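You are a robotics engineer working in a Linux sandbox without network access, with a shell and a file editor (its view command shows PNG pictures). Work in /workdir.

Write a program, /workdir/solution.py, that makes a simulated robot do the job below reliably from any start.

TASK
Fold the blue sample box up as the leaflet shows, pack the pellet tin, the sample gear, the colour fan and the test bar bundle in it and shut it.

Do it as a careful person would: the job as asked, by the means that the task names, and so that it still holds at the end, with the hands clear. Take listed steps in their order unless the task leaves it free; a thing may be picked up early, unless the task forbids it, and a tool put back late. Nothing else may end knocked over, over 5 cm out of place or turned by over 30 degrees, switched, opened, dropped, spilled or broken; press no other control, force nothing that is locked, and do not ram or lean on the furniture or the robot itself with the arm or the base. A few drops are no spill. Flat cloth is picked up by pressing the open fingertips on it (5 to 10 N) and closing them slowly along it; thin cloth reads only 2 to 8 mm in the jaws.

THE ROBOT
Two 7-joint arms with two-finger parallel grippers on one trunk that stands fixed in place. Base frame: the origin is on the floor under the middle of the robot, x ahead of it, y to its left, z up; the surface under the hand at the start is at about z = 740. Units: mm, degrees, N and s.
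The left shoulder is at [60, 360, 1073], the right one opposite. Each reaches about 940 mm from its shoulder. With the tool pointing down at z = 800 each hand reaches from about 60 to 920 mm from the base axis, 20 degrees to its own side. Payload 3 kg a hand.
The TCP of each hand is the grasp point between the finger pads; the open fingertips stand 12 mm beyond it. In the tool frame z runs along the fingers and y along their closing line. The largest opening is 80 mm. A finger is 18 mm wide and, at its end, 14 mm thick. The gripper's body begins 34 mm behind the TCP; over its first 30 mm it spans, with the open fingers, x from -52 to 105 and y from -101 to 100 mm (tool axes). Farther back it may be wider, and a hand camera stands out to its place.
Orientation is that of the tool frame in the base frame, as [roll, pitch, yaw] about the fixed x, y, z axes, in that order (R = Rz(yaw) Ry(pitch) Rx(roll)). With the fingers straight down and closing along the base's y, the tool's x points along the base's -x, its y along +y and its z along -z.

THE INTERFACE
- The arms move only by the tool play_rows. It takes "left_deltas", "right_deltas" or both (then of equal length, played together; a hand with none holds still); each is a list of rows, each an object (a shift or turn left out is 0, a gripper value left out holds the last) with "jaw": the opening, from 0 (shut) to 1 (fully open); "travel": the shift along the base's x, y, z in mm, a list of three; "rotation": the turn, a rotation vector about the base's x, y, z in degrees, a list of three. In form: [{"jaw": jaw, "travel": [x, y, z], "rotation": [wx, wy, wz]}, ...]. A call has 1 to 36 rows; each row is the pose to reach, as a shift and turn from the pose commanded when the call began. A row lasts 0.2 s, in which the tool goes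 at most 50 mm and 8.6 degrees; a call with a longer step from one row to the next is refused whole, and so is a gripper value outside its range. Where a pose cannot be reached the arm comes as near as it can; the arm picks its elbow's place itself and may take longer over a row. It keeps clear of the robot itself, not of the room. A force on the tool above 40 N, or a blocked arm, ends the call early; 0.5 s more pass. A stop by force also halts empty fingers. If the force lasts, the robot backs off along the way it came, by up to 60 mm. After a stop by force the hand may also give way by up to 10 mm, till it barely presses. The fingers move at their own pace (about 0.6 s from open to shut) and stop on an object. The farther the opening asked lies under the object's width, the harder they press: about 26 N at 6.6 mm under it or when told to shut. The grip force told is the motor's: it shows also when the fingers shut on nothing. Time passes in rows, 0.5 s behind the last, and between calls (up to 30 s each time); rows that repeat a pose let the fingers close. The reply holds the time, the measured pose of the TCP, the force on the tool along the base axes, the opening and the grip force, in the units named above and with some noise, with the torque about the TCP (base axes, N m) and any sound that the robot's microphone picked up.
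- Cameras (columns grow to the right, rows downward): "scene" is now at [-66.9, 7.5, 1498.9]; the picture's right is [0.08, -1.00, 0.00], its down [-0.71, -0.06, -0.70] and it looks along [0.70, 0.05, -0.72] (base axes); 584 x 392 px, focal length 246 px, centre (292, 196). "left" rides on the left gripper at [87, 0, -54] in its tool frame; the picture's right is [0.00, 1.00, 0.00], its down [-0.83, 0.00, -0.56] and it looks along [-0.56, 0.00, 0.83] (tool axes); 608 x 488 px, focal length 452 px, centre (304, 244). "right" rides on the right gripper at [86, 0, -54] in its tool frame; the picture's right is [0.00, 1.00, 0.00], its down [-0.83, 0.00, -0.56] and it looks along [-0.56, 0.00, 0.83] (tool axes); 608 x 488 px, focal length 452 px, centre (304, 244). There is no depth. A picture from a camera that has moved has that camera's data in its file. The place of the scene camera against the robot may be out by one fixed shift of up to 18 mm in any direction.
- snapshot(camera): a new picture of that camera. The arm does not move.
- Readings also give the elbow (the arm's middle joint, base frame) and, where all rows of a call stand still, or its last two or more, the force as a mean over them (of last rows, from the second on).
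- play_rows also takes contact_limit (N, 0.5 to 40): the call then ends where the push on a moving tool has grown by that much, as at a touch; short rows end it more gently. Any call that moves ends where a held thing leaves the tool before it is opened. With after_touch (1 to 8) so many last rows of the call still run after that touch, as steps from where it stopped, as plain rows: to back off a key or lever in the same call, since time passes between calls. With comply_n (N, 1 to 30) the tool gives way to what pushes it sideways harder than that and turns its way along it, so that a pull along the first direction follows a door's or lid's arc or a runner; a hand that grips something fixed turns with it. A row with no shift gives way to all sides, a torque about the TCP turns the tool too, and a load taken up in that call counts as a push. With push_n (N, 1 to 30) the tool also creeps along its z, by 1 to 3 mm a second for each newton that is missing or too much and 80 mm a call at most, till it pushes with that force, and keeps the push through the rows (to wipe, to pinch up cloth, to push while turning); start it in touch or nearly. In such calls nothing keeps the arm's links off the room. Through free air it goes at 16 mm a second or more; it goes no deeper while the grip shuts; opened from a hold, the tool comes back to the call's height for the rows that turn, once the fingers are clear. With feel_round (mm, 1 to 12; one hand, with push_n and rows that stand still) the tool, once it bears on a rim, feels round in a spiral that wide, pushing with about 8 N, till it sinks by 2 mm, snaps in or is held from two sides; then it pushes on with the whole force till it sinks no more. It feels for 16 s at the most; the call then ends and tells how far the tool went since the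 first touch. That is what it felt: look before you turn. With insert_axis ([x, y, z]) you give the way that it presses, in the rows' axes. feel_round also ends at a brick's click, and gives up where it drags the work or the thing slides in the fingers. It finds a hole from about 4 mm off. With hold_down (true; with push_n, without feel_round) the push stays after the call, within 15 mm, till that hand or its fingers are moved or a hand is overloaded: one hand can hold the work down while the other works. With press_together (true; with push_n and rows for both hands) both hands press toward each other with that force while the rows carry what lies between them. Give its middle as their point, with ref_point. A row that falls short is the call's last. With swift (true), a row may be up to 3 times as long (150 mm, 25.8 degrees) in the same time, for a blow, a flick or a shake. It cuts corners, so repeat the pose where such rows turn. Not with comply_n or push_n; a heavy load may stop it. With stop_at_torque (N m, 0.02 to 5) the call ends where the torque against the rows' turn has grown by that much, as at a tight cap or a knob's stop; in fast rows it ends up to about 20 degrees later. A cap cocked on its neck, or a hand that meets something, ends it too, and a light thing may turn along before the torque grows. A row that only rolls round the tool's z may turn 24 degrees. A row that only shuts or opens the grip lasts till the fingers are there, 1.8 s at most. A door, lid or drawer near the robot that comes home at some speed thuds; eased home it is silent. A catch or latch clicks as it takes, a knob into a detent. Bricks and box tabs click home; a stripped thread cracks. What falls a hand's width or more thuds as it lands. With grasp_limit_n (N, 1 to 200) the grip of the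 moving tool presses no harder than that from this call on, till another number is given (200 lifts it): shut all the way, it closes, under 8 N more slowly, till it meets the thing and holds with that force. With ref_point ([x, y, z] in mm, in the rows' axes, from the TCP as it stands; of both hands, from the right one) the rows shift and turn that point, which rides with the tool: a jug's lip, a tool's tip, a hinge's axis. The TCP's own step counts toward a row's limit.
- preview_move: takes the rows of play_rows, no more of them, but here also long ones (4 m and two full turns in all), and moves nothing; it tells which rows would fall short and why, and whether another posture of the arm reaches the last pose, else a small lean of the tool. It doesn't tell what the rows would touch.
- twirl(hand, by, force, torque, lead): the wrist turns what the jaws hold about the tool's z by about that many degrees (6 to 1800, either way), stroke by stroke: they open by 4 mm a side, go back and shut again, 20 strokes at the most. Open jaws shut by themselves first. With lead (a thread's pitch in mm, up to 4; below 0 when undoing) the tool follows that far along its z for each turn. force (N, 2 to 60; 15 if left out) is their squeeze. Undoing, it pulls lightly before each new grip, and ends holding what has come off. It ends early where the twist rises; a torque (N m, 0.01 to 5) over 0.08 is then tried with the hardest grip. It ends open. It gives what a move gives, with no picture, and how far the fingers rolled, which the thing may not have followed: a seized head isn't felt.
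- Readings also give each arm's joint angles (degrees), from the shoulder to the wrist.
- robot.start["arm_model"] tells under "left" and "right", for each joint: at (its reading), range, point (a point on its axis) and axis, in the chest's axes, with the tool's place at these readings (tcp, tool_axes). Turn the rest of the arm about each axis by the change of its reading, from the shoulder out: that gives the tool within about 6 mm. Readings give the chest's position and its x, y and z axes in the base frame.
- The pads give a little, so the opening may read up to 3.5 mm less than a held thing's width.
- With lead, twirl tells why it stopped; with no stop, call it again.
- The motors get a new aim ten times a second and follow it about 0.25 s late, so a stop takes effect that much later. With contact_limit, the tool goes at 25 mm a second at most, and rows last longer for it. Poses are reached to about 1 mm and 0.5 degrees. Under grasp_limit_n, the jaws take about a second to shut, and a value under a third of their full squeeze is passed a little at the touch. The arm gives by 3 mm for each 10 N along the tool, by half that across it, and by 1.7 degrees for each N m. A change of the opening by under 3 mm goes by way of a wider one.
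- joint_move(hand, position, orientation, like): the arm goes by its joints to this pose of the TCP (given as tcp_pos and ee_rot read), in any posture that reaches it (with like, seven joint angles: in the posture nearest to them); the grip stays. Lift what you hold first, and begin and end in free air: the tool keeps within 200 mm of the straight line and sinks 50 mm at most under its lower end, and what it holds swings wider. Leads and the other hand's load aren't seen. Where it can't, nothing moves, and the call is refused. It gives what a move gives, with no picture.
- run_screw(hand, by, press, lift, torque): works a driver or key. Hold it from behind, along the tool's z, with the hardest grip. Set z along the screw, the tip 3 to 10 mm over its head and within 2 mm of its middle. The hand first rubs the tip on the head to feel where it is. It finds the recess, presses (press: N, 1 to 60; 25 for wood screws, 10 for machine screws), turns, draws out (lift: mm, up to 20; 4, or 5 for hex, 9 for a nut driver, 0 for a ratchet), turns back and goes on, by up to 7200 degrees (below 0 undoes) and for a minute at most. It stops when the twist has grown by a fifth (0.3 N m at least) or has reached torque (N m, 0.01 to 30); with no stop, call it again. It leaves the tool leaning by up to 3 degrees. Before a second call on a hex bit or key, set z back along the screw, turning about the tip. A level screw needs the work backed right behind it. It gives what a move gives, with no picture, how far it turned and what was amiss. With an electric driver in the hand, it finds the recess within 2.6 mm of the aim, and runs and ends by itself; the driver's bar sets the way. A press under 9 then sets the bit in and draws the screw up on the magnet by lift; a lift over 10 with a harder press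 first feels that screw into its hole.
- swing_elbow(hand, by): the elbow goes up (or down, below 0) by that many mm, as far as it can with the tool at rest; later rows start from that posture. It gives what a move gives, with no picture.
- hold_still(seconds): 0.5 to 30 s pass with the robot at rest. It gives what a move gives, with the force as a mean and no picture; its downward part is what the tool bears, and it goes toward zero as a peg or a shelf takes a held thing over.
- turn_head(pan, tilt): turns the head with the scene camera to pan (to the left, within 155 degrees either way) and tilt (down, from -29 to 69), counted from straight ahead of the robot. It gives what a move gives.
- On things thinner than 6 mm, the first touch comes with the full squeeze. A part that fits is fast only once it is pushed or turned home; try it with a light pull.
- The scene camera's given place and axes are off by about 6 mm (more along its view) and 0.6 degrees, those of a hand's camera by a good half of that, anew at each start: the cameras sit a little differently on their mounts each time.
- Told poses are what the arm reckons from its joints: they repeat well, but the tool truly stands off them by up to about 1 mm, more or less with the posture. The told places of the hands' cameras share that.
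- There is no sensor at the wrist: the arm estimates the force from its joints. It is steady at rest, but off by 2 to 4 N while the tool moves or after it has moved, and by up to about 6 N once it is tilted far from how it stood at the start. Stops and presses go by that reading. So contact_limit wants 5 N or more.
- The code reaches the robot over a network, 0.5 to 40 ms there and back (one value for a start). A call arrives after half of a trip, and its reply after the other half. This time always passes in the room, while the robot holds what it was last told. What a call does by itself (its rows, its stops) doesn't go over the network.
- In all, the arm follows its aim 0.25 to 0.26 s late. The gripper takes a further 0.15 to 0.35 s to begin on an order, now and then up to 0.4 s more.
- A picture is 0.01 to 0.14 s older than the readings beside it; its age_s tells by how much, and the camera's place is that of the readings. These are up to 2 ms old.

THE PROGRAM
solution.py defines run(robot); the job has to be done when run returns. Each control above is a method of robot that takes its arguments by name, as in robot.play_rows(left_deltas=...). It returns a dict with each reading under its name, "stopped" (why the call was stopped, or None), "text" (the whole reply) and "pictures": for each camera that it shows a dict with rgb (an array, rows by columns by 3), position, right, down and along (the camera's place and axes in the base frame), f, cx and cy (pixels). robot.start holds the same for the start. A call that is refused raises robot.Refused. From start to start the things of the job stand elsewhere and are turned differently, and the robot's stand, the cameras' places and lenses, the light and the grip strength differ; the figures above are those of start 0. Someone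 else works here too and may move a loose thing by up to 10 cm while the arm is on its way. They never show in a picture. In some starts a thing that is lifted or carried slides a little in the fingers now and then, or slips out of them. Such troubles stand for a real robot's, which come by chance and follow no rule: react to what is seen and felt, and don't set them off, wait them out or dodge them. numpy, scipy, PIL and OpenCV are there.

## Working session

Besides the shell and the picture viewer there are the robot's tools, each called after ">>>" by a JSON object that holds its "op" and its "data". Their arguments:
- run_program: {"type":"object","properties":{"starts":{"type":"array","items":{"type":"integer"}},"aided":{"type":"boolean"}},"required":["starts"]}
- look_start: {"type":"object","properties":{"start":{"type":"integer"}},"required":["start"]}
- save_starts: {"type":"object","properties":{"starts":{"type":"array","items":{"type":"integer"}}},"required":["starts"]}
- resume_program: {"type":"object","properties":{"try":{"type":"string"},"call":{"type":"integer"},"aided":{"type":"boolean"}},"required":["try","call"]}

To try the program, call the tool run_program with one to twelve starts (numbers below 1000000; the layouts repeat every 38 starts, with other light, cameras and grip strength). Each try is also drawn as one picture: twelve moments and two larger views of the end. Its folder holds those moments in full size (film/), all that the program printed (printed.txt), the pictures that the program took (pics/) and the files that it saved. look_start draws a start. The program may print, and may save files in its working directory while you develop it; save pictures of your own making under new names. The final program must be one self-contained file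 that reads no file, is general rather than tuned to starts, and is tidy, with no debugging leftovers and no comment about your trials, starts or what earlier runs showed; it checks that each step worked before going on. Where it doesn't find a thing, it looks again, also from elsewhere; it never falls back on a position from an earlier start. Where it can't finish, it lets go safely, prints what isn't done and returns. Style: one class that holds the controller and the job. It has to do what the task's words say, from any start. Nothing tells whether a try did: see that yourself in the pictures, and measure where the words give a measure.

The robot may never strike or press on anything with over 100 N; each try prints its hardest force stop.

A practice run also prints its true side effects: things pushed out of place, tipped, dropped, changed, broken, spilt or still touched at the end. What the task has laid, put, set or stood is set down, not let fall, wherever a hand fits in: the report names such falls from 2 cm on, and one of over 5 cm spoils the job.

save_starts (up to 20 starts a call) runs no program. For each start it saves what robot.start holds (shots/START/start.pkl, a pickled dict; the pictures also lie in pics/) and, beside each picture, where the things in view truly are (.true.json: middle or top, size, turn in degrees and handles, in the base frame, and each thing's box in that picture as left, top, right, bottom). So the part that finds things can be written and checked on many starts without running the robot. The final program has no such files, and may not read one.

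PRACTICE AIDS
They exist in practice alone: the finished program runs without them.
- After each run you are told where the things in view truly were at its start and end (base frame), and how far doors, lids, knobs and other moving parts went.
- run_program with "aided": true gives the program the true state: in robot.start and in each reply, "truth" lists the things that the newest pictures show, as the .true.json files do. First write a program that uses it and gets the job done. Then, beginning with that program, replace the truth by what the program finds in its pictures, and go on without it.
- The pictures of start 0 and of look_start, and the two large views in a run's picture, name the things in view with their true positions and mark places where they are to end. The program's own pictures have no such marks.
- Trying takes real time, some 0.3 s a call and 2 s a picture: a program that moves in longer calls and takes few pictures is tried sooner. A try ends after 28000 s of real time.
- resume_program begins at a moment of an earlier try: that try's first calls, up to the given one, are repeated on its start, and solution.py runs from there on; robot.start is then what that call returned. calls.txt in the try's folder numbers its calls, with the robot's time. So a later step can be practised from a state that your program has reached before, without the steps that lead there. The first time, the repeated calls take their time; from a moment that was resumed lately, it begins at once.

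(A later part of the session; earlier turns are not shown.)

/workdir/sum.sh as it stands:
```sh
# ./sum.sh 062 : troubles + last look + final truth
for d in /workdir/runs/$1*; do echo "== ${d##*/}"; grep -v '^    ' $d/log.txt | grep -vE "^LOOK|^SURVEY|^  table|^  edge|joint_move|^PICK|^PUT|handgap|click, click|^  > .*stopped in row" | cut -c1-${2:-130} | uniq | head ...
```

>>> {"op": "run_program", "data": {"starts": [76,77,79,80,81,83,84,86,90,93,94,95], "aided": true}}

```text
start 76: the program ran to its end; ended at 815 s after 385 calls; force stops 0; side effects: none; picture: runs/075_start76/film.png
truly, at the start (base frame, mm): blue sample box middle [618.0, 35.0, 741.0], turned 16.0 degrees; pellet tin middle [589.0, -271.0, 749.0], turned -36.0 degrees; blue sample box inside top [617.0, 37.0, 743.0], turned 16.0 degrees; sample gear middle [726.0, -230.0, 748.0], turned 174.0 degrees; colour fan middle [639.0, 438.0, 748.0], turned -140.0 degrees; test bar bundle middle [752.0, 361.0, 748.0], turned -43.0 degrees; blue sample box inner wall middle [664.0, -128.0, 741.0], turned to 0.0 degrees (shut 90.0, open 0.0); blue sample box wall top middle [657.0, -100.0, 741.0], turned to -0.0 degrees (shut 90.0, open 0.0); blue sample box left front ear middle [536.0, -105.0, 741.0], turned to -0.0 degrees (shut 90.0, open 0.0); blue sample box front wall middle [649.0, -73.0, 741.0], turned to -0.0 degrees (shut 90.0, open 0.0); blue sample box lid flap middle [530.0, 345.0, 741.0], turned to 0.0 degrees (shut 90.0, open 0.0); blue sample box lid middle [558.0, 246.0, 741.0], turned to 0.0 degrees (shut 90.0, open 0.0); blue sample box left side middle [505.0, 3.0, 741.0], turned to 0.0 degrees (shut 90.0, open 0.0); blue sample box left lid wing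 middle [454.0, 220.0, 741.0], turned to 0.0 degrees (shut 90.0, open 0.0); blue sample box right front ear middle [761.0, -41.0, 741.0], turned to -0.0 degrees (shut 90.0, open 0.0); blue sample box right lid wing middle [660.0, 279.0, 741.0], turned to 0.0 degrees (shut 90.0, open 0.0)
truly, at the end (base frame, mm): blue sample box middle [596.0, 19.0, 741.0], turned 4.0 degrees
truly, parts that move: blue sample box inner wall turns from 90 (shut) to 0 (open) degrees: 0 at the start, 0 to 108.3 on the way, 89.7 at the end; blue sample box wall top turns from 90 (shut) to 0 (open) degrees: -0 at the start, -0.1 to 99.9 on the way, 89.5 at the end; blue sample box left front ear turns from 90 (shut) to 0 (open) degrees: -0 at the start, -52.3 to 156.6 on the way, 89.6 at the end; blue sample box front wall turns from 90 (shut) to 0 (open) degrees: -0 at the start, -0 to 90.5 on the way, 89.4 at the end; blue sample box lid flap turns from 90 (shut) to 0 (open) degrees: 0 at the start, 0 to 103.4 on the way, 85.1 at the end; blue sample box lid turns from 90 (shut) to 0 (open) degrees: 0 at the start, -0.4 to 94.6 on the way, 94.6 at the end; blue sample box left side turns from 90 (shut) to 0 (open) degrees: 0 at the start, -0.5 to 154.2 on the way, 89.7 at the end; blue sample box left lid wing turns from 90 (shut) to 0 (open) degrees: 0 at the start, -0.6 to 162.9 on the way, 96.9 at the end

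start 77: the program ran to its end; ended at 862 s after 412 calls; force stops 0; side effects: none; picture: runs/075_start77/film.png
truly, at the start (base frame, mm): blue sample box middle [583.0, -43.0, 741.0], turned -9.0 degrees; pellet tin middle [528.0, -331.0, 749.0], turned 38.0 degrees; blue sample box inside top [584.0, -42.0, 743.0], turned -9.0 degrees; sample gear middle [747.0, -253.0, 748.0], turned -10.0 degrees; colour fan middle [467.0, 320.0, 748.0], turned 172.0 degrees; test bar bundle middle [750.0, 389.0, 748.0], turned 115.0 degrees; blue sample box lid flap middle [636.0, 274.0, 741.0], turned to 0.0 degrees (shut 90.0, open 0.0); blue sample box lid middle [619.0, 173.0, 741.0], turned to 0.0 degrees (shut 90.0, open 0.0); blue sample box left lid wing middle [515.0, 194.0, 741.0], turned to 0.0 degrees (shut 90.0, open 0.0); blue sample box right lid wing middle [725.0, 158.0, 741.0], turned to 0.0 degrees (shut 90.0, open 0.0); blue sample box back wall middle [602.0, 67.0, 741.0], turned to -0.0 degrees (shut 90.0, open 0.0); blue sample box left back ear middle [486.0, 86.0, 741.0], turned to 0.0 degrees (shut 90.0, open 0.0); blue sample box right back ear middle [717.0, 47.0, 741.0], turned to 0.0 degrees (shut 90.0, open 0.0); blue sample box inner wall middle [555.0, -211.0, 741.0], turned to -0.0 degrees (shut 90.0, open 0.0); blue sample box left front ear middle [449.0, -135.0, 741.0], turned to -0.0 degrees (shut 90.0, open 0.0); blue sample box wall top middle [560.0, -183.0, 741.0], turned to -0.0 degrees (shut 90.0, open 0.0)
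truly, at the end (base frame, mm): blue sample box inside top [548.0, 13.0, 743.0], turned 2.0 degrees
truly, parts that move: blue sample box lid flap turns from 90 (shut) to 0 (open) degrees: 0 at the start, 0 to 103.8 on the way, 85.1 at the end; blue sample box lid turns from 90 (shut) to 0 (open) degrees: 0 at the start, -0.5 to 94.6 on the way, 94.6 at the end; blue sample box left lid wing turns from 90 (shut) to 0 (open) degrees: 0 at the start, 0 to 163.1 on the way, 96.9 at the end; blue sample box right lid wing turns from 90 (shut) to 0 (open) degrees: 0 at the start, 0 to 161 on the way, 95.8 at the end; blue sample box back wall turns from 90 (shut) to 0 (open) degrees: -0 at the start, -0.4 to 90.6 on the way, 87.7 at the end; blue sample box left back ear turns from 90 (shut) to 0 (open) degrees: 0 at the start, -58 to 157.7 on the way, 89.5 at the end; blue sample box right back ear turns from 90 (shut) to 0 (open) degrees: 0 at the start, -55.5 to 160.1 on the way, 89.5 at the end; blue sample box inner wall turns from 90 (shut) to 0 (open) degrees: -0 at the start, -1.6 to 110.3 on the way, 90.7 at the end

start 79: the program ran to its end; ended at 829 s after 393 calls; force stops 0; side effects: none; picture: runs/075_start79/film.png
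truly, at the start (base frame, mm): blue sample box middle [680.0, -79.0, 741.0], turned 5.0 degrees; pellet tin middle [551.0, -295.0, 749.0], turned -156.0 degrees; blue sample box inside top [680.0, -77.0, 743.0], turned 5.0 degrees; sample gear middle [585.0, -383.0, 748.0], turned -81.0 degrees; colour fan middle [760.0, 390.0, 748.0], turned -156.0 degrees; test bar bundle middle [882.0, 208.0, 748.0], turned -41.0 degrees; blue sample box left front ear middle [573.0, -201.0, 741.0], turned to -0.0 degrees (shut 90.0, open 0.0); blue sample box left side middle [563.0, -89.0, 741.0], turned to 0.0 degrees (shut 90.0, open 0.0); blue sample box inner wall middle [694.0, -248.0, 741.0], turned to -0.0 degrees (shut 90.0, open 0.0); blue sample box wall top middle [692.0, -220.0, 741.0], turned to -0.0 degrees (shut 90.0, open 0.0); blue sample box front wall middle [689.0, -191.0, 741.0], turned to -0.0 degrees (shut 90.0, open 0.0); blue sample box left back ear middle [553.0, 22.0, 741.0], turned to 0.0 degrees (shut 90.0, open 0.0)
truly, at the end (base frame, mm): 
truly, parts that move: blue sample box left front ear turns from 90 (shut) to 0 (open) degrees: -0 at the start, -52.8 to 157 on the way, 89.6 at the end; blue sample box left side turns from 90 (shut) to 0 (open) degrees: 0 at the start, -0.1 to 154.3 on the way, 89.6 at the end; blue sample box inner wall turns from 90 (shut) to 0 (open) degrees: -0 at the start, -0 to 110 on the way, 89.9 at the end; blue sample box wall top turns from 90 (shut) to 0 (open) degrees: -0 at the start, -0.1 to 98.9 on the way, 89.3 at the end; blue sample box front wall turns from 90 (shut) to 0 (open) degrees: -0 at the start, -0.4 to 90.5 on the way, 89.4 at the end; blue sample box left back ear turns from 90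 (shut) to 0 (open) degrees: 0 at the start, -57.5 to 161.1 on the way, 89.5 at the end; blue sample box lid flap turns from 90 (shut) to 0 (open) degrees: 0 at the start, 0 to 104.3 on the way, 85.1 at the end; blue sample box lid turns from 90 (shut) to 0 (open) degrees: 0 at the start, -2.7 to 94.6 on the way, 94.6 at the end

start 80: the program ran to its end; ended at 783 s after 359 calls; force stops 0; side effects: none; picture: runs/075_start80/film.png
truly, at the start (base frame, mm): blue sample box middle [537.0, -134.0, 741.0], turned 4.0 degrees; pellet tin middle [824.0, -393.0, 749.0], turned 66.0 degrees; blue sample box inside top [537.0, -133.0, 743.0], turned 4.0 degrees; sample gear middle [562.0, -463.0, 748.0], turned 61.0 degrees; colour fan middle [523.0, 295.0, 748.0], turned -147.0 degrees; test bar bundle middle [815.0, 240.0, 748.0], turned -10.0 degrees; blue sample box lid flap middle [515.0, 186.0, 741.0], turned to 0.0 degrees (shut 90.0, open 0.0); blue sample box lid middle [522.0, 84.0, 741.0], turned to 0.0 degrees (shut 90.0, open 0.0); blue sample box right lid wing middle [628.0, 95.0, 741.0], turned to 0.0 degrees (shut 90.0, open 0.0); blue sample box left front ear middle [428.0, -255.0, 741.0], turned to -0.0 degrees (shut 90.0, open 0.0); blue sample box wall top middle [547.0, -275.0, 741.0], turned to -0.0 degrees (shut 90.0, open 0.0); blue sample box inner wall middle [549.0, -304.0, 741.0], turned to -0.0 degrees (shut 90.0, open 0.0); blue sample box left lid wing middle [415.0, 80.0, 741.0], turned to 0.0 degrees (shut 90.0, open 0.0); blue sample box front wall middle [545.0, -246.0, 741.0], turned to -0.0 degrees (shut 90.0, open 0.0); blue sample box back wall middle [529.0, -22.0, 741.0], turned to -0.0 degrees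 (shut 90.0, open 0.0); blue sample box right back ear middle [646.0, -15.0, 741.0], turned to 0.0 degrees (shut 90.0, open 0.0)
truly, at the end (base frame, mm): blue sample box middle [517.0, 8.0, 741.0], turned 3.0 degrees; blue sample box inside top [517.0, 10.0, 743.0], turned 3.0 degrees
truly, parts that move: blue sample box lid flap turns from 90 (shut) to 0 (open) degrees: 0 at the start, 0 to 103.2 on the way, 85.1 at the end; blue sample box lid turns from 90 (shut) to 0 (open) degrees: 0 at the start, -0.5 to 94.6 on the way, 94.6 at the end; blue sample box right lid wing turns from 90 (shut) to 0 (open) degrees: 0 at the start, -0.1 to 160.7 on the way, 95.5 at the end; blue sample box left front ear turns from 90 (shut) to 0 (open) degrees: -0 at the start, -52.6 to 156.7 on the way, 89.6 at the end; blue sample box wall top turns from 90 (shut) to 0 (open) degrees: -0 at the start, -0.1 to 98.6 on the way, 89.5 at the end; blue sample box inner wall turns from 90 (shut) to 0 (open) degrees: -0 at the start, -0.1 to 110.1 on the way, 89.7 at the end; blue sample box left lid wing turns from 90 (shut) to 0 (open) degrees: 0 at the start, 0 to 163.5 on the way, 97.1 at the end; blue sample box front wall turns from 90 (shut) to 0 (open) degrees: -0 at the start, -0 to 90.5 on the way, 89.4 at the end

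start 81: the program ran to its end; ended at 765 s after 369 calls; force stops 0; side effects: none; picture: runs/075_start81/film.png
truly, at the start (base frame, mm): blue sample box middle [676.0, 50.0, 741.0], turned 12.0 degrees; pellet tin middle [772.0, -244.0, 749.0], turned -164.0 degrees; blue sample box inside top [675.0, 51.0, 743.0], turned 12.0 degrees; sample gear middle [666.0, -222.0, 748.0], turned 27.0 degrees; colour fan middle [768.0, 486.0, 748.0], turned 109.0 degrees; test bar bundle middle [836.0, 597.0, 748.0], turned 138.0 degrees; blue sample box left front ear middle [584.0, -85.0, 741.0], turned to -0.0 degrees (shut 90.0, open 0.0); blue sample box inner wall middle [711.0, -116.0, 741.0], turned to -0.0 degrees (shut 90.0, open 0.0); blue sample box wall top middle [705.0, -88.0, 741.0], turned to -0.0 degrees (shut 90.0, open 0.0); blue sample box front wall middle [699.0, -60.0, 741.0], turned to -0.0 degrees (shut 90.0, open 0.0); blue sample box left side middle [561.0, 25.0, 741.0], turned to 0.0 degrees (shut 90.0, open 0.0); blue sample box right front ear middle [813.0, -36.0, 741.0], turned to -0.0 degrees (shut 90.0, open 0.0); blue sample box right side middle [790.0, 74.0, 741.0], turned to 0.0 degrees (shut 90.0, open 0.0); blue sample box left back ear middle [538.0, 135.0, 741.0], turned to 0.0 degrees (shut 90.0, open 0.0); blue sample box back wall middle [652.0, 160.0, 741.0], turned to -0.0 degrees (shut 90.0, open 0.0); blue sample box right back ear middle [767.0, 183.0, 741.0], turned to 0.0 degrees (shut 90.0, open 0.0)
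truly, at the end (base frame, mm): blue sample box middle [597.0, 15.0, 741.0], turned 2.0 degrees; pellet tin middle [560.0, 43.0, 752.0], turned -104.0 degrees; blue sample box inside top [597.0, 16.0, 743.0], turned 2.0 degrees; sample gear middle [562.0, -15.0, 751.0], turned 87.0 degrees; colour fan middle [628.0, -11.0, 751.0], turned -178.0 degrees; test bar bundle middle [892.0, 617.0, 748.0], turned 137.0 degrees; blue sample box lid flap middle [588.0, 268.0, 892.0], turned to 59.7 degrees (shut 90.0, open 0.0); blue sample box left lid wing middle [506.0, 194.0, 840.0], turned to 96.2 degrees (shut 90.0, open 0.0)
truly, parts that move: blue sample box left front ear turns from 90 (shut) to 0 (open) degrees: -0 at the start, -52.7 to 154.5 on the way, 89.6 at the end; blue sample box inner wall turns from 90 (shut) to 0 (open) degrees: -0 at the start, -0 to 114.3 on the way, 89.9 at the end; blue sample box wall top turns from 90 (shut) to 0 (open) degrees: -0 at the start, -0.1 to 99.2 on the way, 89.3 at the end; blue sample box front wall turns from 90 (shut) to 0 (open) degrees: -0 at the start, -0 to 90.2 on the way, 89.4 at the end; blue sample box left side turns from 90 (shut) to 0 (open) degrees: 0 at the start, -0.5 to 154.5 on the way, 89.7 at the end; blue sample box right front ear turns from 90 (shut) to 0 (open) degrees: -0 at the start, -53.4 to 158.7 on the way, 89.6 at the end; blue sample box right side turns from 90 (shut) to 0 (open) degrees: 0 at the start, 0 to 153.2 on the way, 90.3 at the end; blue sample box left back ear turns from 90 (shut) to 0 (open) degrees: 0 at the start, -58.2 to 157.2 on the way, 91.5 at the end

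start 83: the program ran to its end; ended at 775 s after 358 calls; force stops 0; side effects: none; picture: runs/075_start83/film.png
truly, at the start (base frame, mm): blue sample box middle [620.0, -88.0, 741.0], turned 1.0 degrees; pellet tin middle [487.0, -382.0, 749.0], turned -44.0 degrees; blue sample box inside top [620.0, -86.0, 743.0], turned 1.0 degrees; sample gear middle [640.0, -356.0, 748.0], turned -96.0 degrees; colour fan middle [443.0, 110.0, 748.0], turned 88.0 degrees; test bar bundle middle [722.0, 321.0, 748.0], turned 169.0 degrees; blue sample box inner wall middle [623.0, -257.0, 741.0], turned to -0.0 degrees (shut 90.0, open 0.0); blue sample box wall top middle [623.0, -229.0, 741.0], turned to -0.0 degrees (shut 90.0, open 0.0); blue sample box left front ear middle [505.0, -202.0, 741.0], turned to -0.0 degrees (shut 90.0, open 0.0); blue sample box front wall middle [622.0, -200.0, 741.0], turned to -0.0 degrees (shut 90.0, open 0.0); blue sample box lid flap middle [615.0, 234.0, 741.0], turned to 0.0 degrees (shut 90.0, open 0.0); blue sample box lid middle [617.0, 132.0, 741.0], turned to 0.0 degrees (shut 90.0, open 0.0); blue sample box right lid wing middle [723.0, 137.0, 741.0], turned to 0.0 degrees (shut 90.0, open 0.0); blue sample box right front ear middle [739.0, -198.0, 741.0], turned to -0.0 degrees (shut 90.0, open 0.0); blue sample box left lid wing middle [510.0, 133.0, 741.0], turned to 0.0 degrees (shut 90.0, open 0.0); blue sample box left side middle [503.0, -90.0, 741.0], turned to 0.0 degrees (shut 90.0, open 0.0)
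truly, at the end (base frame, mm): blue sample box middle [521.0, 4.0, 741.0], turned 0.0 degrees; blue sample box inside top [521.0, 5.0, 743.0], turned 0.0 degrees
truly, parts that move: blue sample box inner wall turns from 90 (shut) to 0 (open) degrees: -0 at the start, -0 to 112.2 on the way, 90.8 at the end; blue sample box wall top turns from 90 (shut) to 0 (open) degrees: -0 at the start, -0.1 to 99.4 on the way, 88.5 at the end; blue sample box left front ear turns from 90 (shut) to 0 (open) degrees: -0 at the start, -53.1 to 155.6 on the way, 89.6 at the end; blue sample box front wall turns from 90 (shut) to 0 (open) degrees: -0 at the start, -0 to 90.5 on the way, 89.4 at the end; blue sample box lid flap turns from 90 (shut) to 0 (open) degrees: 0 at the start, 0 to 103.5 on the way, 85.1 at the end; blue sample box lid turns from 90 (shut) to 0 (open) degrees: 0 at the start, -0.6 to 94.6 on the way, 94.6 at the end; blue sample box right lid wing turns from 90 (shut) to 0 (open) degrees: 0 at the start, -0.1 to 161.9 on the way, 96.1 at the end; blue sample box right front ear turns from 90 (shut) to 0 (open) degrees: -0 at the start, -56.2 to 153.3 on the way, 89.6 at the end

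start 84: the program ran to its end; ended at 809 s after 383 calls; force stops 0; side effects: none; picture: runs/075_start84/film.png
truly, at the start (base frame, mm): blue sample box middle [711.0, -86.0, 741.0], turned 26.0 degrees; pellet tin middle [655.0, -440.0, 749.0], turned -33.0 degrees; blue sample box inside top [710.0, -84.0, 743.0], turned 26.0 degrees; sample gear middle [520.0, -111.0, 748.0], turned 172.0 degrees; colour fan middle [563.0, 302.0, 748.0], turned 101.0 degrees; test bar bundle middle [704.0, 340.0, 748.0], turned -67.0 degrees; blue sample box lid flap middle [570.0, 204.0, 741.0], turned to 0.0 degrees (shut 90.0, open 0.0); blue sample box lid middle [615.0, 112.0, 741.0], turned to 0.0 degrees (shut 90.0, open 0.0); blue sample box left lid wing middle [517.0, 68.0, 741.0], turned to 0.0 degrees (shut 90.0, open 0.0); blue sample box right lid wing middle [709.0, 161.0, 741.0], turned to 0.0 degrees (shut 90.0, open 0.0); blue sample box back wall middle [662.0, 15.0, 741.0], turned to -0.0 degrees (shut 90.0, open 0.0); blue sample box left side middle [605.0, -137.0, 741.0], turned to 0.0 degrees (shut 90.0, open 0.0); blue sample box left back ear middle [557.0, -36.0, 741.0], turned to 0.0 degrees (shut 90.0, open 0.0); blue sample box right back ear middle [767.0, 66.0, 741.0], turned to 0.0 degrees (shut 90.0, open 0.0); blue sample box left front ear middle [655.0, -238.0, 741.0], turned to -0.0 degrees (shut 90.0, open 0.0); blue sample box front wall middle [760.0, -187.0, 741.0], turned to -0.0 degrees (shut 90.0, open 0.0)
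truly, at the end (base frame, mm): 
truly, parts that move: blue sample box lid flap turns from 90 (shut) to 0 (open) degrees: 0 at the start, -0.1 to 104.3 on the way, 85.1 at the end; blue sample box lid turns from 90 (shut) to 0 (open) degrees: 0 at the start, -0.3 to 94.6 on the way, 94.6 at the end; blue sample box left lid wing turns from 90 (shut) to 0 (open) degrees: 0 at the start, -0.9 to 159.8 on the way, 95 at the end; blue sample box right lid wing turns from 90 (shut) to 0 (open) degrees: 0 at the start, -0.1 to 162.3 on the way, 96.5 at the end; blue sample box back wall turns from 90 (shut) to 0 (open) degrees: -0 at the start, -0.7 to 90.6 on the way, 87.7 at the end; blue sample box left side turns from 90 (shut) to 0 (open) degrees: 0 at the start, -0.2 to 154.4 on the way, 89.7 at the end; blue sample box left back ear turns from 90 (shut) to 0 (open) degrees: 0 at the start, -57.8 to 158.3 on the way, 90.3 at the end; blue sample box right back ear turns from 90 (shut) to 0 (open) degrees: 0 at the start, -54.2 to 160.3 on the way, 90 at the end

start 86: the program ran to its end; ended at 831 s after 386 calls; force stops 0; side effects: none; picture: runs/075_start86/film.png
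truly, at the start (base frame, mm): blue sample box middle [583.0, 99.0, 741.0], turned -14.0 degrees; pellet tin middle [485.0, -324.0, 749.0], turned 6.0 degrees; blue sample box inside top [583.0, 100.0, 743.0], turned -14.0 degrees; sample gear middle [624.0, -179.0, 748.0], turned -3.0 degrees; colour fan middle [647.0, 529.0, 748.0], turned 80.0 degrees; test bar bundle middle [457.0, 423.0, 748.0], turned 100.0 degrees; blue sample box inner wall middle [541.0, -66.0, 741.0], turned to -0.0 degrees (shut 90.0, open 0.0); blue sample box wall top middle [548.0, -38.0, 741.0], turned to -0.0 degrees (shut 90.0, open 0.0); blue sample box right front ear middle [669.0, -39.0, 741.0], turned to -0.0 degrees (shut 90.0, open 0.0); blue sample box front wall middle [555.0, -10.0, 741.0], turned to -0.0 degrees (shut 90.0, open 0.0); blue sample box left front ear middle [442.0, 18.0, 741.0], turned to -0.0 degrees (shut 90.0, open 0.0); blue sample box left lid wing middle [534.0, 341.0, 741.0], turned to 0.0 degrees (shut 90.0, open 0.0); blue sample box right side middle [696.0, 70.0, 741.0], turned to 0.0 degrees (shut 90.0, open 0.0); blue sample box left back ear middle [497.0, 236.0, 741.0], turned to 0.0 degrees (shut 90.0, open 0.0); leaflet middle [870.0, 23.0, 873.0], turned -85.0 degrees; blue sample box lid middle [637.0, 311.0, 741.0], turned to 0.0 degrees (shut 90.0, open 0.0)
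truly, at the end (base frame, mm): blue sample box middle [504.0, 14.0, 741.0], turned 2.0 degrees; blue sample box inside top [504.0, 15.0, 743.0], turned 2.0 degrees
truly, parts that move: blue sample box inner wall turns from 90 (shut) to 0 (open) degrees: -0 at the start, -1.6 to 110.2 on the way, 89.6 at the end; blue sample box wall top turns from 90 (shut) to 0 (open) degrees: -0 at the start, -0.1 to 97.8 on the way, 89.6 at the end; blue sample box right front ear turns from 90 (shut) to 0 (open) degrees: -0 at the start, -54 to 154.6 on the way, 89.6 at the end; blue sample box front wall turns from 90 (shut) to 0 (open) degrees: -0 at the start, -0 to 91.3 on the way, 89.4 at the end; blue sample box left front ear turns from 90 (shut) to 0 (open) degrees: -0 at the start, -53.3 to 156.6 on the way, 89.6 at the end; blue sample box left lid wing turns from 90 (shut) to 0 (open) degrees: 0 at the start, -0.1 to 163.2 on the way, 97.1 at the end; blue sample box right side turns from 90 (shut) to 0 (open) degrees: 0 at the start, 0 to 153.3 on the way, 90.2 at the end; blue sample box left back ear turns from 90 (shut) to 0 (open) degrees: 0 at the start, -58.5 to 160.6 on the way, 89.5 at the end

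start 90: the program ran to its end; ended at 776 s after 355 calls; force stops 0; side effects: none; picture: runs/075_start90/film.png
truly, at the start (base frame, mm): blue sample box middle [561.0, 29.0, 741.0], turned 16.0 degrees; pellet tin middle [517.0, -250.0, 749.0], turned -165.0 degrees; blue sample box inside top [561.0, 31.0, 743.0], turned 16.0 degrees; sample gear middle [679.0, -344.0, 748.0], turned 34.0 degrees; colour fan middle [806.0, 263.0, 748.0], turned 31.0 degrees; test bar bundle middle [708.0, 330.0, 748.0], turned 22.0 degrees; blue sample box right lid wing middle [602.0, 273.0, 741.0], turned to 0.0 degrees (shut 90.0, open 0.0); blue sample box left front ear middle [480.0, -111.0, 741.0], turned to -0.0 degrees (shut 90.0, open 0.0); blue sample box inner wall middle [608.0, -134.0, 741.0], turned to 0.0 degrees (shut 90.0, open 0.0); blue sample box lid middle [500.0, 240.0, 741.0], turned to 0.0 degrees (shut 90.0, open 0.0); blue sample box wall top middle [600.0, -106.0, 741.0], turned to -0.0 degrees (shut 90.0, open 0.0); blue sample box right back ear middle [642.0, 169.0, 741.0], turned to 0.0 degrees (shut 90.0, open 0.0); blue sample box lid flap middle [472.0, 338.0, 741.0], turned to 0.0 degrees (shut 90.0, open 0.0); blue sample box front wall middle [592.0, -79.0, 741.0], turned to -0.0 degrees (shut 90.0, open 0.0); blue sample box back wall middle [530.0, 137.0, 741.0], turned to -0.0 degrees (shut 90.0, open 0.0); blue sample box left side middle [449.0, -3.0, 741.0], turned to 0.0 degrees (shut 90.0, open 0.0)
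truly, at the end (base frame, mm): blue sample box middle [555.0, 16.0, 741.0], turned 4.0 degrees
truly, parts that move: blue sample box right lid wing turns from 90 (shut) to 0 (open) degrees: 0 at the start, 0 to 161.8 on the way, 96.3 at the end; blue sample box left front ear turns from 90 (shut) to 0 (open) degrees: -0 at the start, -52.2 to 158.8 on the way, 89.6 at the end; blue sample box inner wall turns from 90 (shut) to 0 (open) degrees: 0 at the start, 0 to 109.8 on the way, 90.2 at the end; blue sample box lid turns from 90 (shut) to 0 (open) degrees: 0 at the start, -0.3 to 94.6 on the way, 94.6 at the end; blue sample box wall top turns from 90 (shut) to 0 (open) degrees: -0 at the start, -0.1 to 98.4 on the way, 89 at the end; blue sample box right back ear turns from 90 (shut) to 0 (open) degrees: 0 at the start, -54.7 to 159 on the way, 89.5 at the end; blue sample box lid flap turns from 90 (shut) to 0 (open) degrees: 0 at the start, 0 to 102.8 on the way, 85.1 at the end; blue sample box front wall turns from 90 (shut) to 0 (open) degrees: -0 at the start, -0 to 90.5 on the way, 89.4 at the end

start 93: the program ran to its end; ended at 867 s after 418 calls; force stops 0; side effects: none; picture: runs/075_start93/film.png
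truly, at the start (base frame, mm): blue sample box middle [689.0, 29.0, 741.0], turned -13.0 degrees; pellet tin middle [516.0, -339.0, 749.0], turned -31.0 degrees; blue sample box inside top [689.0, 31.0, 743.0], turned -13.0 degrees; sample gear middle [594.0, -274.0, 748.0], turned 9.0 degrees; colour fan middle [512.0, 365.0, 748.0], turned -27.0 degrees; test bar bundle middle [658.0, 430.0, 748.0], turned -164.0 degrees; blue sample box inner wall middle [650.0, -136.0, 741.0], turned to -0.0 degrees (shut 90.0, open 0.0); blue sample box wall top middle [656.0, -108.0, 741.0], turned to -0.0 degrees (shut 90.0, open 0.0); blue sample box left back ear middle [601.0, 165.0, 741.0], turned to 0.0 degrees (shut 90.0, open 0.0); blue sample box front wall middle [663.0, -80.0, 741.0], turned to -0.0 degrees (shut 90.0, open 0.0); blue sample box left lid wing middle [636.0, 270.0, 741.0], turned to 0.0 degrees (shut 90.0, open 0.0); blue sample box left front ear middle [549.0, -54.0, 741.0], turned to -0.0 degrees (shut 90.0, open 0.0); blue sample box left side middle [575.0, 56.0, 741.0], turned to 0.0 degrees (shut 90.0, open 0.0); blue sample box right front ear middle [777.0, -108.0, 741.0], turned to -0.0 degrees (shut 90.0, open 0.0); blue sample box back wall middle [715.0, 138.0, 741.0], turned to -0.0 degrees (shut 90.0, open 0.0); blue sample box lid middle [739.0, 242.0, 741.0], turned to 0.0 degrees (shut 90.0, open 0.0)
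truly, at the end (base frame, mm): blue sample box middle [561.0, 11.0, 741.0], turned 1.0 degrees
truly, parts that move: blue sample box inner wall turns from 90 (shut) to 0 (open) degrees: -0 at the start, -0 to 110 on the way, 90.2 at the end; blue sample box wall top turns from 90 (shut) to 0 (open) degrees: -0 at the start, -0.1 to 98.4 on the way, 89 at the end; blue sample box left back ear turns from 90 (shut) to 0 (open) degrees: 0 at the start, -57.1 to 159.3 on the way, 89.5 at the end; blue sample box front wall turns from 90 (shut) to 0 (open) degrees: -0 at the start, -0.1 to 90.5 on the way, 89.4 at the end; blue sample box left lid wing turns from 90 (shut) to 0 (open) degrees: 0 at the start, -0.1 to 162.6 on the way, 96.7 at the end; blue sample box left front ear turns from 90 (shut) to 0 (open) degrees: -0 at the start, -52.1 to 155.6 on the way, 89.6 at the end; blue sample box left side turns from 90 (shut) to 0 (open) degrees: 0 at the start, 0 to 154.2 on the way, 89.7 at the end; blue sample box right front ear turns from 90 (shut) to 0 (open) degrees: -0 at the start, -55.4 to 157.9 on the way, 89.6 at the end

start 94: the program ran to its end; ended at 834 s after 408 calls; force stops 0; side effects: none; picture: runs/075_start94/film.png
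truly, at the start (base frame, mm): blue sample box middle [701.0, 100.0, 741.0], turned 13.0 degrees; pellet tin middle [540.0, -201.0, 749.0], turned 74.0 degrees; blue sample box inside top [701.0, 102.0, 743.0], turned 13.0 degrees; sample gear middle [705.0, -178.0, 748.0], turned -145.0 degrees; colour fan middle [824.0, 447.0, 748.0], turned -68.0 degrees; test bar bundle middle [634.0, 512.0, 748.0], turned 49.0 degrees; blue sample box left lid wing middle [549.0, 294.0, 741.0], turned to 0.0 degrees (shut 90.0, open 0.0); blue sample box left back ear middle [563.0, 184.0, 741.0], turned to 0.0 degrees (shut 90.0, open 0.0); blue sample box lid middle [654.0, 314.0, 741.0], turned to 0.0 degrees (shut 90.0, open 0.0); blue sample box lid flap middle [631.0, 414.0, 741.0], turned to 0.0 degrees (shut 90.0, open 0.0); blue sample box left front ear middle [612.0, -35.0, 741.0], turned to -0.0 degrees (shut 90.0, open 0.0); blue sample box back wall middle [677.0, 210.0, 741.0], turned to -0.0 degrees (shut 90.0, open 0.0); blue sample box left side middle [587.0, 75.0, 741.0], turned to 0.0 degrees (shut 90.0, open 0.0); blue sample box inner wall middle [738.0, -65.0, 741.0], turned to -0.0 degrees (shut 90.0, open 0.0); blue sample box right lid wing middle [757.0, 341.0, 741.0], turned to 0.0 degrees (shut 90.0, open 0.0); blue sample box wall top middle [732.0, -38.0, 741.0], turned to -0.0 degrees (shut 90.0, open 0.0)
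truly, at the end (base frame, mm): blue sample box middle [598.0, 16.0, 741.0], turned 2.0 degrees
truly, parts that move: blue sample box left lid wing turns from 90 (shut) to 0 (open) degrees: 0 at the start, -0.2 to 161.1 on the way, 95.7 at the end; blue sample box left back ear turns from 90 (shut) to 0 (open) degrees: 0 at the start, -57.3 to 158.1 on the way, 89.5 at the end; blue sample box lid turns from 90 (shut) to 0 (open) degrees: 0 at the start, -0.4 to 94.6 on the way, 94.6 at the end; blue sample box lid flap turns from 90 (shut) to 0 (open) degrees: 0 at the start, 0 to 103.9 on the way, 85.1 at the end; blue sample box left front ear turns from 90 (shut) to 0 (open) degrees: -0 at the start, -52.8 to 156.2 on the way, 89.6 at the end; blue sample box back wall turns from 90 (shut) to 0 (open) degrees: -0 at the start, -1.1 to 90.6 on the way, 87.7 at the end; blue sample box left side turns from 90 (shut) to 0 (open) degrees: 0 at the start, -0.1 to 154.3 on the way, 89.7 at the end; blue sample box inner wall turns from 90 (shut) to 0 (open) degrees: -0 at the start, -0 to 109.9 on the way, 90.3 at the end

start 95: the program ran to its end; ended at 490 s after 230 calls; force stops 5, the hardest at 41 N; side effects: none; picture: runs/075_start95/film.png
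truly, at the start (base frame, mm): blue sample box middle [498.0, -16.0, 741.0], turned 29.0 degrees; pellet tin middle [466.0, -301.0, 749.0], turned 75.0 degrees; blue sample box inside top [497.0, -14.0, 743.0], turned 29.0 degrees; sample gear middle [525.0, -431.0, 748.0], turned 174.0 degrees; colour fan middle [499.0, 355.0, 748.0], turned -42.0 degrees; test bar bundle middle [637.0, 305.0, 748.0], turned 119.0 degrees; blue sample box right lid wing middle [484.0, 231.0, 741.0], turned to 0.0 degrees (shut 90.0, open 0.0); blue sample box inner wall middle [580.0, -164.0, 741.0], turned to 0.0 degrees (shut 90.0, open 0.0); blue sample box wall top middle [566.0, -139.0, 741.0], turned to -0.0 degrees (shut 90.0, open 0.0); blue sample box right back ear middle [546.0, 138.0, 741.0], turned to 0.0 degrees (shut 90.0, open 0.0); blue sample box front wall middle [552.0, -114.0, 741.0], turned to -0.0 degrees (shut 90.0, open 0.0); blue sample box lid middle [392.0, 176.0, 741.0], turned to 0.0 degrees (shut 90.0, open 0.0); blue sample box right front ear middle [655.0, -58.0, 741.0], turned to -0.0 degrees (shut 90.0, open 0.0); blue sample box left front ear middle [450.0, -171.0, 741.0], turned to -0.0 degrees (shut 90.0, open 0.0); blue sample box lid flap middle [342.0, 266.0, 741.0], turned to 0.0 degrees (shut 90.0, open 0.0); blue sample box back wall middle [443.0, 82.0, 741.0], turned to -0.0 degrees (shut 90.0, open 0.0)
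truly, at the end (base frame, mm): blue sample box middle [449.0, 8.0, 742.0], turned 4.0 degrees; pellet tin middle [433.0, -359.0, 749.0], turned 74.0 degrees; blue sample box inside top [449.0, 9.0, 743.0], turned 4.0 degrees; sample gear middle [525.0, -431.0, 748.0], turned 174.0 degrees; colour fan middle [565.0, 472.0, 748.0], turned -42.0 degrees; test bar bundle middle [673.0, 307.0, 748.0], turned 119.0 degrees
truly, parts that move: blue sample box right lid wing turns from 90 (shut) to 0 (open) degrees: 0 at the start, 0 to 0.4 on the way, 0.4 at the end; blue sample box inner wall turns from 90 (shut) to 0 (open) degrees: 0 at the start, 0 to 106.2 on the way, 89.8 at the end; blue sample box wall top turns from 90 (shut) to 0 (open) degrees: -0 at the start, -0.1 to 98.3 on the way, 89.4 at the end; blue sample box right back ear turns from 90 (shut) to 0 (open) degrees: 0 at the start, -54.7 to 159 on the way, 93 at the end; blue sample box front wall turns from 90 (shut) to 0 (open) degrees: -0 at the start, -0 to 90.1 on the way, 89.4 at the end; blue sample box lid turns from 90 (shut) to 0 (open) degrees: 0 at the start, -0.1 to 0.1 on the way, 0 at the end; blue sample box right front ear turns from 90 (shut) to 0 (open) degrees: -0 at the start, -57.8 to 157.2 on the way, 89.6 at the end; blue sample box left front ear turns from 90 (shut) to 0 (open) degrees: -0 at the start, -51.9 to 156.8 on the way, 89.6 at the end
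```

```bash
cd /workdir && ./sum.sh 075
```

```text
== 075_start76
The box is folded, packed and shut.
76:/92 88:/86 108:ns/88 127:fs/80 143:ff/78 159:fb/80 177:fw/84 196:fw/94 216:nw/92 236:fw/87 257:f5/87 273:bw/76 292:/76 314:/74 335:/72 357:/76 384:l5/87 
 NS=94/90 FS=94/90 NFE=89/90 FFE=91/90 NBE=89/90 FBE=88/90 FW=87/89 WT=82/90 IW=97/90 BW=88/88 LID=91/95 FL=85/85 NW=100/97 FWi=106/96
== 075_start77
Interrupted: stopped in row 8 (right hand): the held thing left the tool; the commanded pose is now the measured one
The box is folded, packed and shut.
62:/93 72:/93 92:ns/85 112:fs/78 129:ff/72 145:fb/78 164:fw/85 182:fw/92 207:fw/94 227:nw/92 247:fw/89 267:f5/87 284:bw/81 299:/84 319:/78 340:/83 361:/82 383:/85 411:l5/97 
 NS=93/90 FS=94/90 NFE=89/90 FFE=92/90 NBE=93/90 FBE=90/90 FW=87/89 WT=82/88 IW=97/91 BW=87/88 LID=91/95 FL=85/85 NW=102/97 FWi=105/96
== 075_start79
Interrupted: stopped in row 14 (left hand): the held thing left the tool; the commanded pose is now the measured one
The box is folded, packed and shut.
45:/93 57:/88 79:ns/86 98:fs/78 114:ff/74 131:fb/77 151:fw/83 173:fw/90 194:nw/92 213:fw/90 233:f5/90 250:bw/73 269:/83 291:/79 306:/71 328:/83 365:/85 392:l5/97 
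 NS=94/90 FS=94/90 NFE=89/90 FFE=89/90 NBE=91/90 FBE=94/90 FW=87/89 WT=82/89 IW=97/90 BW=87/88 LID=91/95 FL=85/85 NW=98/96 FWi=104/97
== 075_start80
The box is folded, packed and shut.
31:/93 42:/90 62:ns/81 83:fs/79 99:ff/71 115:fb/83 134:fw/84 157:fw/85 177:nw/90 196:fw/87 216:f5/89 233:bw/72 253:/77 272:/75 294:/74 331:/74 358:l5/89 
 NS=94/90 FS=94/90 NFE=89/90 FFE=92/90 NBE=89/90 FBE=90/90 FW=87/89 WT=82/90 IW=97/90 BW=88/88 LID=91/95 FL=85/85 NW=102/97 FWi=105/96
== 075_start81
  > 317 left hand out of reach, approached as far as the arm can: row 4 (row 4: the arm is stretched; short by 4.0 mm and 0.0 degr
Interrupted: out of reach
  > 328 left hand out of reach, approached as far as the arm can: row 2 (row 2: the arm is stretched; short by 8.0 mm and 0.0 degr
Interrupted: out of reach
  > 339 left hand out of reach, approached as far as the arm can: row 2 (row 2: the arm is stretched; short by 8.0 mm and 0.0 degr
Interrupted: out of reach
  > 351 left hand out of reach, approached as far as the arm can: row 2 (row 2: the arm is stretched; short by 6.0 mm and 0.0 degr
Interrupted: out of reach
  > 362 left hand out of reach, approached as far as the arm can: row 2 (row 2: the arm is stretched; short by 7.0 mm and 0.0 degr
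Interrupted: out of reach
Stopped: packing the test bar bundle didn't work. Not done: packing the test bar bundle, shutting the lid.
44:/93 55:/91 75:ns/90 95:fs/81 111:ff/72 127:fb/81 145:fw/90 167:fw/95 187:nw/90 206:fw/87 227:f5/90 244:bw/90 264:/86 285:/88 307:/87 322:/88 333:/89 345:/86 356:/88 368:/86 
 NS=93/90 FS=94/90 NFE=92/90 FFE=89/90 NBE=92/92 FBE=96/93 FW=86/89 WT=82/89 IW=97/90 BW=38/38 FL=61/60 NW=101/96 FWi=101/96
== 075_start83
The box is folded, packed and shut.
44:/93 54:/89 74:ns/86 94:fs/78 110:ff/70 126:fb/76 145:fw/82 171:fw/88 191:nw/88 211:fw/86 231:f5/88 249:bw/82 268:/85 287:/88 308:/88 329:/88 357:l5/96 
 NS=94/90 FS=94/90 NFE=89/90 FFE=88/90 NBE=91/90 FBE=93/90 FW=86/89 WT=82/88 IW=97/91 BW=87/88 LID=91/95 FL=62/85 NW=101/96 FWi=99/96
== 075_start84
The box is folded, packed and shut.
63:/93 75:/92 96:ns/86 115:fs/77 131:ff/71 148:fb/77 167:fw/84 193:fw/94 214:nw/92 235:fw/88 255:f5/86 271:bw/79 290:/88 309:/88 333:/89 355:/87 382:l5/97 
 NS=94/90 FS=94/90 NFE=96/90 FFE=97/90 NBE=90/90 FBE=91/90 FW=87/89 WT=82/88 IW=97/91 BW=87/88 LID=91/95 FL=85/85 NW=101/95 FWi=103/96
== 075_start86
The box is folded, packed and shut.
48:/93 60:/93 81:ns/86 100:fs/78 116:ff/71 132:fb/77 151:fw/81 170:fw/93 191:fw/96 211:nw/90 231:fw/89 252:f5/92 270:bw/77 290:/82 312:/80 334:/92 358:/85 385:l5/97 
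 NS=93/90 FS=94/90 NFE=89/90 FFE=89/90 NBE=90/90 FBE=94/90 FW=87/89 WT=82/90 IW=97/90 BW=87/88 LID=91/95 FL=85/85 NW=99/97 FWi=104/96
== 075_start90
The box is folded, packed and shut.
45:/92 55:/88 75:ns/89 95:fs/79 111:ff/71 127:fb/76 145:fw/86 167:fw/91 188:nw/90 207:fw/87 228:f5/89 245:bw/77 264:/83 285:/82 306:/85 327:/83 354:l5/97 
 NS=94/90 FS=94/90 NFE=89/90 FFE=89/90 NBE=91/90 FBE=91/90 FW=87/89 WT=82/89 IW=97/90 BW=88/88 LID=90/95 FL=85/85 NW=102/97 FWi=103/96
== 075_start93
Interrupted: stopped in row 14 (right hand): the held thing left the tool; the commanded pose is now the measured one
Interrupted: the fingers missed the test bar bundle
The box is folded, packed and shut.
62:/93 74:/89 94:ns/85 113:fs/83 130:ff/74 146:fb/82 164:fw/84 188:fw/91 208:nw/88 228:fw/87 248:f5/84 265:bw/68 284:/72 302:/72 323:/74 344:/74 367:/73 389:/74 417:l5/67 
 NS=93/90 FS=94/90 NFE=89/90 FFE=89/90 NBE=92/90 FBE=91/90 FW=86/89 WT=82/89 IW=97/90 BW=88/88 LID=90/95 FL=85/85 NW=99/97 FWi=106/96
== 075_start94
Interrupted: stopped in row 7 (right hand): the held thing left the tool; the commanded pose is now the measured one
The box is folded, packed and shut.
56:/93 76:/93 87:/86 107:/88 127:ns/87 146:fs/79 162:ff/69 179:fb/76 197:fw/81 220:fw/90 240:nw/92 259:fw/88 280:f6/90 297:bw/73 316:/76 337:/74 358:/81 380:/70 407:l5/98 
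 NS=94/90 FS=94/90 NFE=90/90 FFE=89/90 NBE=92/90 FBE=92/90 FW=86/89 WT=82/89 IW=97/90 BW=88/88 LID=90/95 FL=85/85 NW=104/96 FWi=100/96
== 075_start95
Interrupted: stopped in row 3 (left hand): the force on the tool passed its limit at 40 N (the readings are from after the stop); 
Interrupted: stopped in row 5 (left hand): the force on the tool passed its limit at 41 N (the readings are from after the stop); 
Interrupted: stopped in row 3 (left hand): the force on the tool passed its limit at 40 N (the readings are from after the stop); 
Stopped: folding the near wing didn't work. Not done: folding the near wing, folding the far wing, folding the flap, folding the b
60:/82 71:/85 90:ns/80 109:fs/78 126:ff/70 142:fb/80 160:fw/81 180:fw/83 189:nw/83 198:nw/83 208:nw/81 222:nw/83 229:nw/83 
 NS=93/89 FS=93/89 NFE=89/90 FFE=93/90 NBE=91/93 FBE=94/93 FW=87/89 WT=82/89 IW=97/90 NW=5/5
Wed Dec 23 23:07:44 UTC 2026
```

```bash
cd /workdir && awk '/^LOOK 180/,0' runs/075_start95/log.txt | sed 's/NS=.*IW=[0-9/]*//' | grep -v "joint_move\|^Interr" | cut -c1-140 | head -62; grep SURVEY runs/075_start95/log.txt
```

```text
LOOK 180 384s front wall 448.4,7.7,4.6 box 0.5,0.1,0.1 q0.83 
    181 392s l[50.0,249.9,12.5]F[-1,-1,1]g80 r[-127.8,232.3,7.9]F[-0,-1,-0]g0 box 0.7,0.1,0.1
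    182 394s l[50.3,249.9,6.8]F[-2,-1,26]g80 box 0.7,0.1,0.1
    183 395s l[50.3,249.9,6.6]F[0,-0,39]g80 box 0.7,0.1,0.1
    184 396s r[-128.1,232.2,2.9]F[1,-2,7]g0 box 0.7,0.1,0.1
  table -0.1
  > 185 stopped in row 3 (left hand): the force on the tool passed its limit at 40 N (the readings are from after the stop); the commanded p
    185 398s r[-138.3,231.8,5.4]F[-1,-0,0]g0 box 0.2,0.1,0.1
    186 404s l[0.4,290.8,229.1]F[1,-0,0]g80 r[-0.2,-149.7,229.4]F[0,-0,-1]g80 box 0.2,0.1,0.1
LOOK 189 404s near wing 448.2,7.5,4.6 box 0.4,0.3,0.1 q0.83 
    190 411s l[49.8,249.8,11.9]F[-0,-1,0]g80 r[-127.3,231.5,8.5]F[-0,-0,0]g0 box 0.4,0.3,0.1
    191 413s l[50.2,249.6,6.9]F[-2,-0,27]g80 box 0.4,0.3,0.1
    192 414s l[50.2,249.5,6.7]F[2,1,37]g80 box 0.4,0.3,0.1
    193 416s r[-128.1,231.9,2.7]F[0,-3,7]g0 box 0.4,0.3,0.1
  table -0.3
  > 194 stopped in row 3 (left hand): the force on the tool passed its limit at 40 N (the readings are from after the stop); the commanded p
    194 417s r[-141.3,232.1,4.6]F[-1,0,-1]g0 box 0.6,0.3,0.1
    195 423s l[0.6,290.7,228.9]F[1,-1,0]g80 r[-0.2,-150.4,230.1]F[-0,-1,1]g80 box 0.6,0.4,0.1
LOOK 198 423s near wing 448.3,7.7,4.7 box 0.3,0.2,0.1 q0.83 
    199 430s l[50.0,249.8,12.2]F[2,1,-0]g80 r[-127.2,232.4,7.5]F[0,1,1]g0 box 0.4,0.1,0.1
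    200 432s l[50.1,249.9,6.8]F[-1,0,26]g80 box 0.4,0.1,0.1
    201 434s l[50.1,249.8,6.6]F[2,-2,39]g80 box 0.4,0.1,0.1
    202 435s r[-127.9,232.7,2.8]F[-2,-1,6]g0 box 0.4,0.1,0.1
  table -0.2
    203 436s r[-145.0,231.6,5.7]F[1,1,0]g0 box 0.4,0.1,0.1
  > 204 stopped in row 3 (left hand): the force on the tool passed its limit at 40 N (the readings are from after the stop); the commanded p
    204 437s r[-143.7,231.6,2.4]F[-0,0,-1]g0 box 0.3,0.2,0.1
    205 444s l[0.7,290.2,229.6]F[-0,-0,0]g80 r[0.1,-149.7,229.3]F[-1,0,-0]g80 box 0.3,0.2,0.1
LOOK 208 444s near wing 448.1,8.2,4.6 box 0.5,-0.3,0.1 q0.81 
    209 451s l[49.3,250.3,11.4]F[2,-0,0]g80 r[-127.8,231.7,8.1]F[-0,-0,-1]g0 box 0.5,-0.3,0.1
    210 453s l[50.2,250.1,6.7]F[-4,-1,28]g80 box 0.9,-0.3,0.2
    211 454s l[50.2,250.0,6.5]F[2,0,39]g80 box 0.9,-0.3,0.2
    212 456s r[-128.2,232.0,2.7]F[-1,-1,5]g0 box 0.9,-0.3,0.2
  table -0.3
    213 457s r[-145.9,232.0,5.4]F[1,0,-0]g0 box 0.9,-0.3,0.2
    214 458s r[-142.9,232.0,0.7]F[0,-1,0]g0 box 0.9,-0.3,0.2
    215 459s r[-139.1,231.9,0.6]F[-5,-1,1]g0 box 0.9,-0.3,0.2
  edge -0.3 box 0.9,-0.3,0.2
    216 460s r[-139.0,232.2,0.6]F[-11,-3,0]g0 box 0.7,-0.3,0.1
    217 461s r[-135.0,232.9,20.2]F[-12,-1,1]g0 box 0.7,-0.3,0.1 NW=24
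  > 218 stopped in row 5 (left hand): the force on the tool passed its limit at 41 N (the readings are from after the stop); the commanded p
    218 463s r[-140.5,223.3,16.9]F[-1,1,-2]g0 box 0.4,-0.4,0.1 NW=6
    219 469s l[0.5,290.3,229.5]F[1,-1,-1]g80 r[-0.7,-150.2,230.5]F[-1,-1,0]g80 box 0.5,-0.3,0.1
LOOK 222 469s near wing 448.3,7.7,4.7 box 0.3,0.2,0.1 q0.83  NW=5/6
    223 476s l[49.1,249.8,11.6]F[1,0,1]g80 r[-128.0,231.8,7.1]F[-1,-1,0]g0 box -0.0,-0.5,-0.4
    224 478s l[50.4,249.6,6.7]F[-4,-1,29]g80 box 0.4,-0.6,-0.4
  > 225 stopped in row 3 (left hand): the force on the tool passed its limit at 40 N (the readings are from after the stop); the commanded p
    225 480s l[50.2,249.8,7.0]F[-0,0,3]g80 box 0.3,0.2,-0.4
    226 486s l[0.9,290.4,229.2]F[-0,1,-0]g80 r[0.2,-150.0,230.1]F[-0,1,-1]g80 box 0.8,0.1,-0.4
LOOK 229 486s near wing 448.6,7.6,4.2 box 0.5,0.3,0.1 q0.83  NW=5/5
Stopped: folding the near wing didn't work. Not done: folding the near wing, folding the far wing, folding the flap, folding the back wall, 
    230 490s l[-33.3,355.2,478.1]F[1,2,1]g80 r[-86.5,-362.9,478.4]F[-0,1,1]g80 box 0.4,0.3,-0.2
SURVEY 498.0,-16.0,28.9 box -0.1,0.0,0.0 q0.81 table 331,-652,1031,654 leaflet 748,-67,16 work 448,10,3  tin(467,-299,162) gear(525,-431,0)  fan(500,356,138) ndle(638,304,118) 2.4,-1.4,-1.2,0.1,0.0,0.0 -2.1,-1.7,6.3,0.2,-0.3,-0.1 -1.5,-0.8,4.4,0.3,-0.5,-0.1
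```

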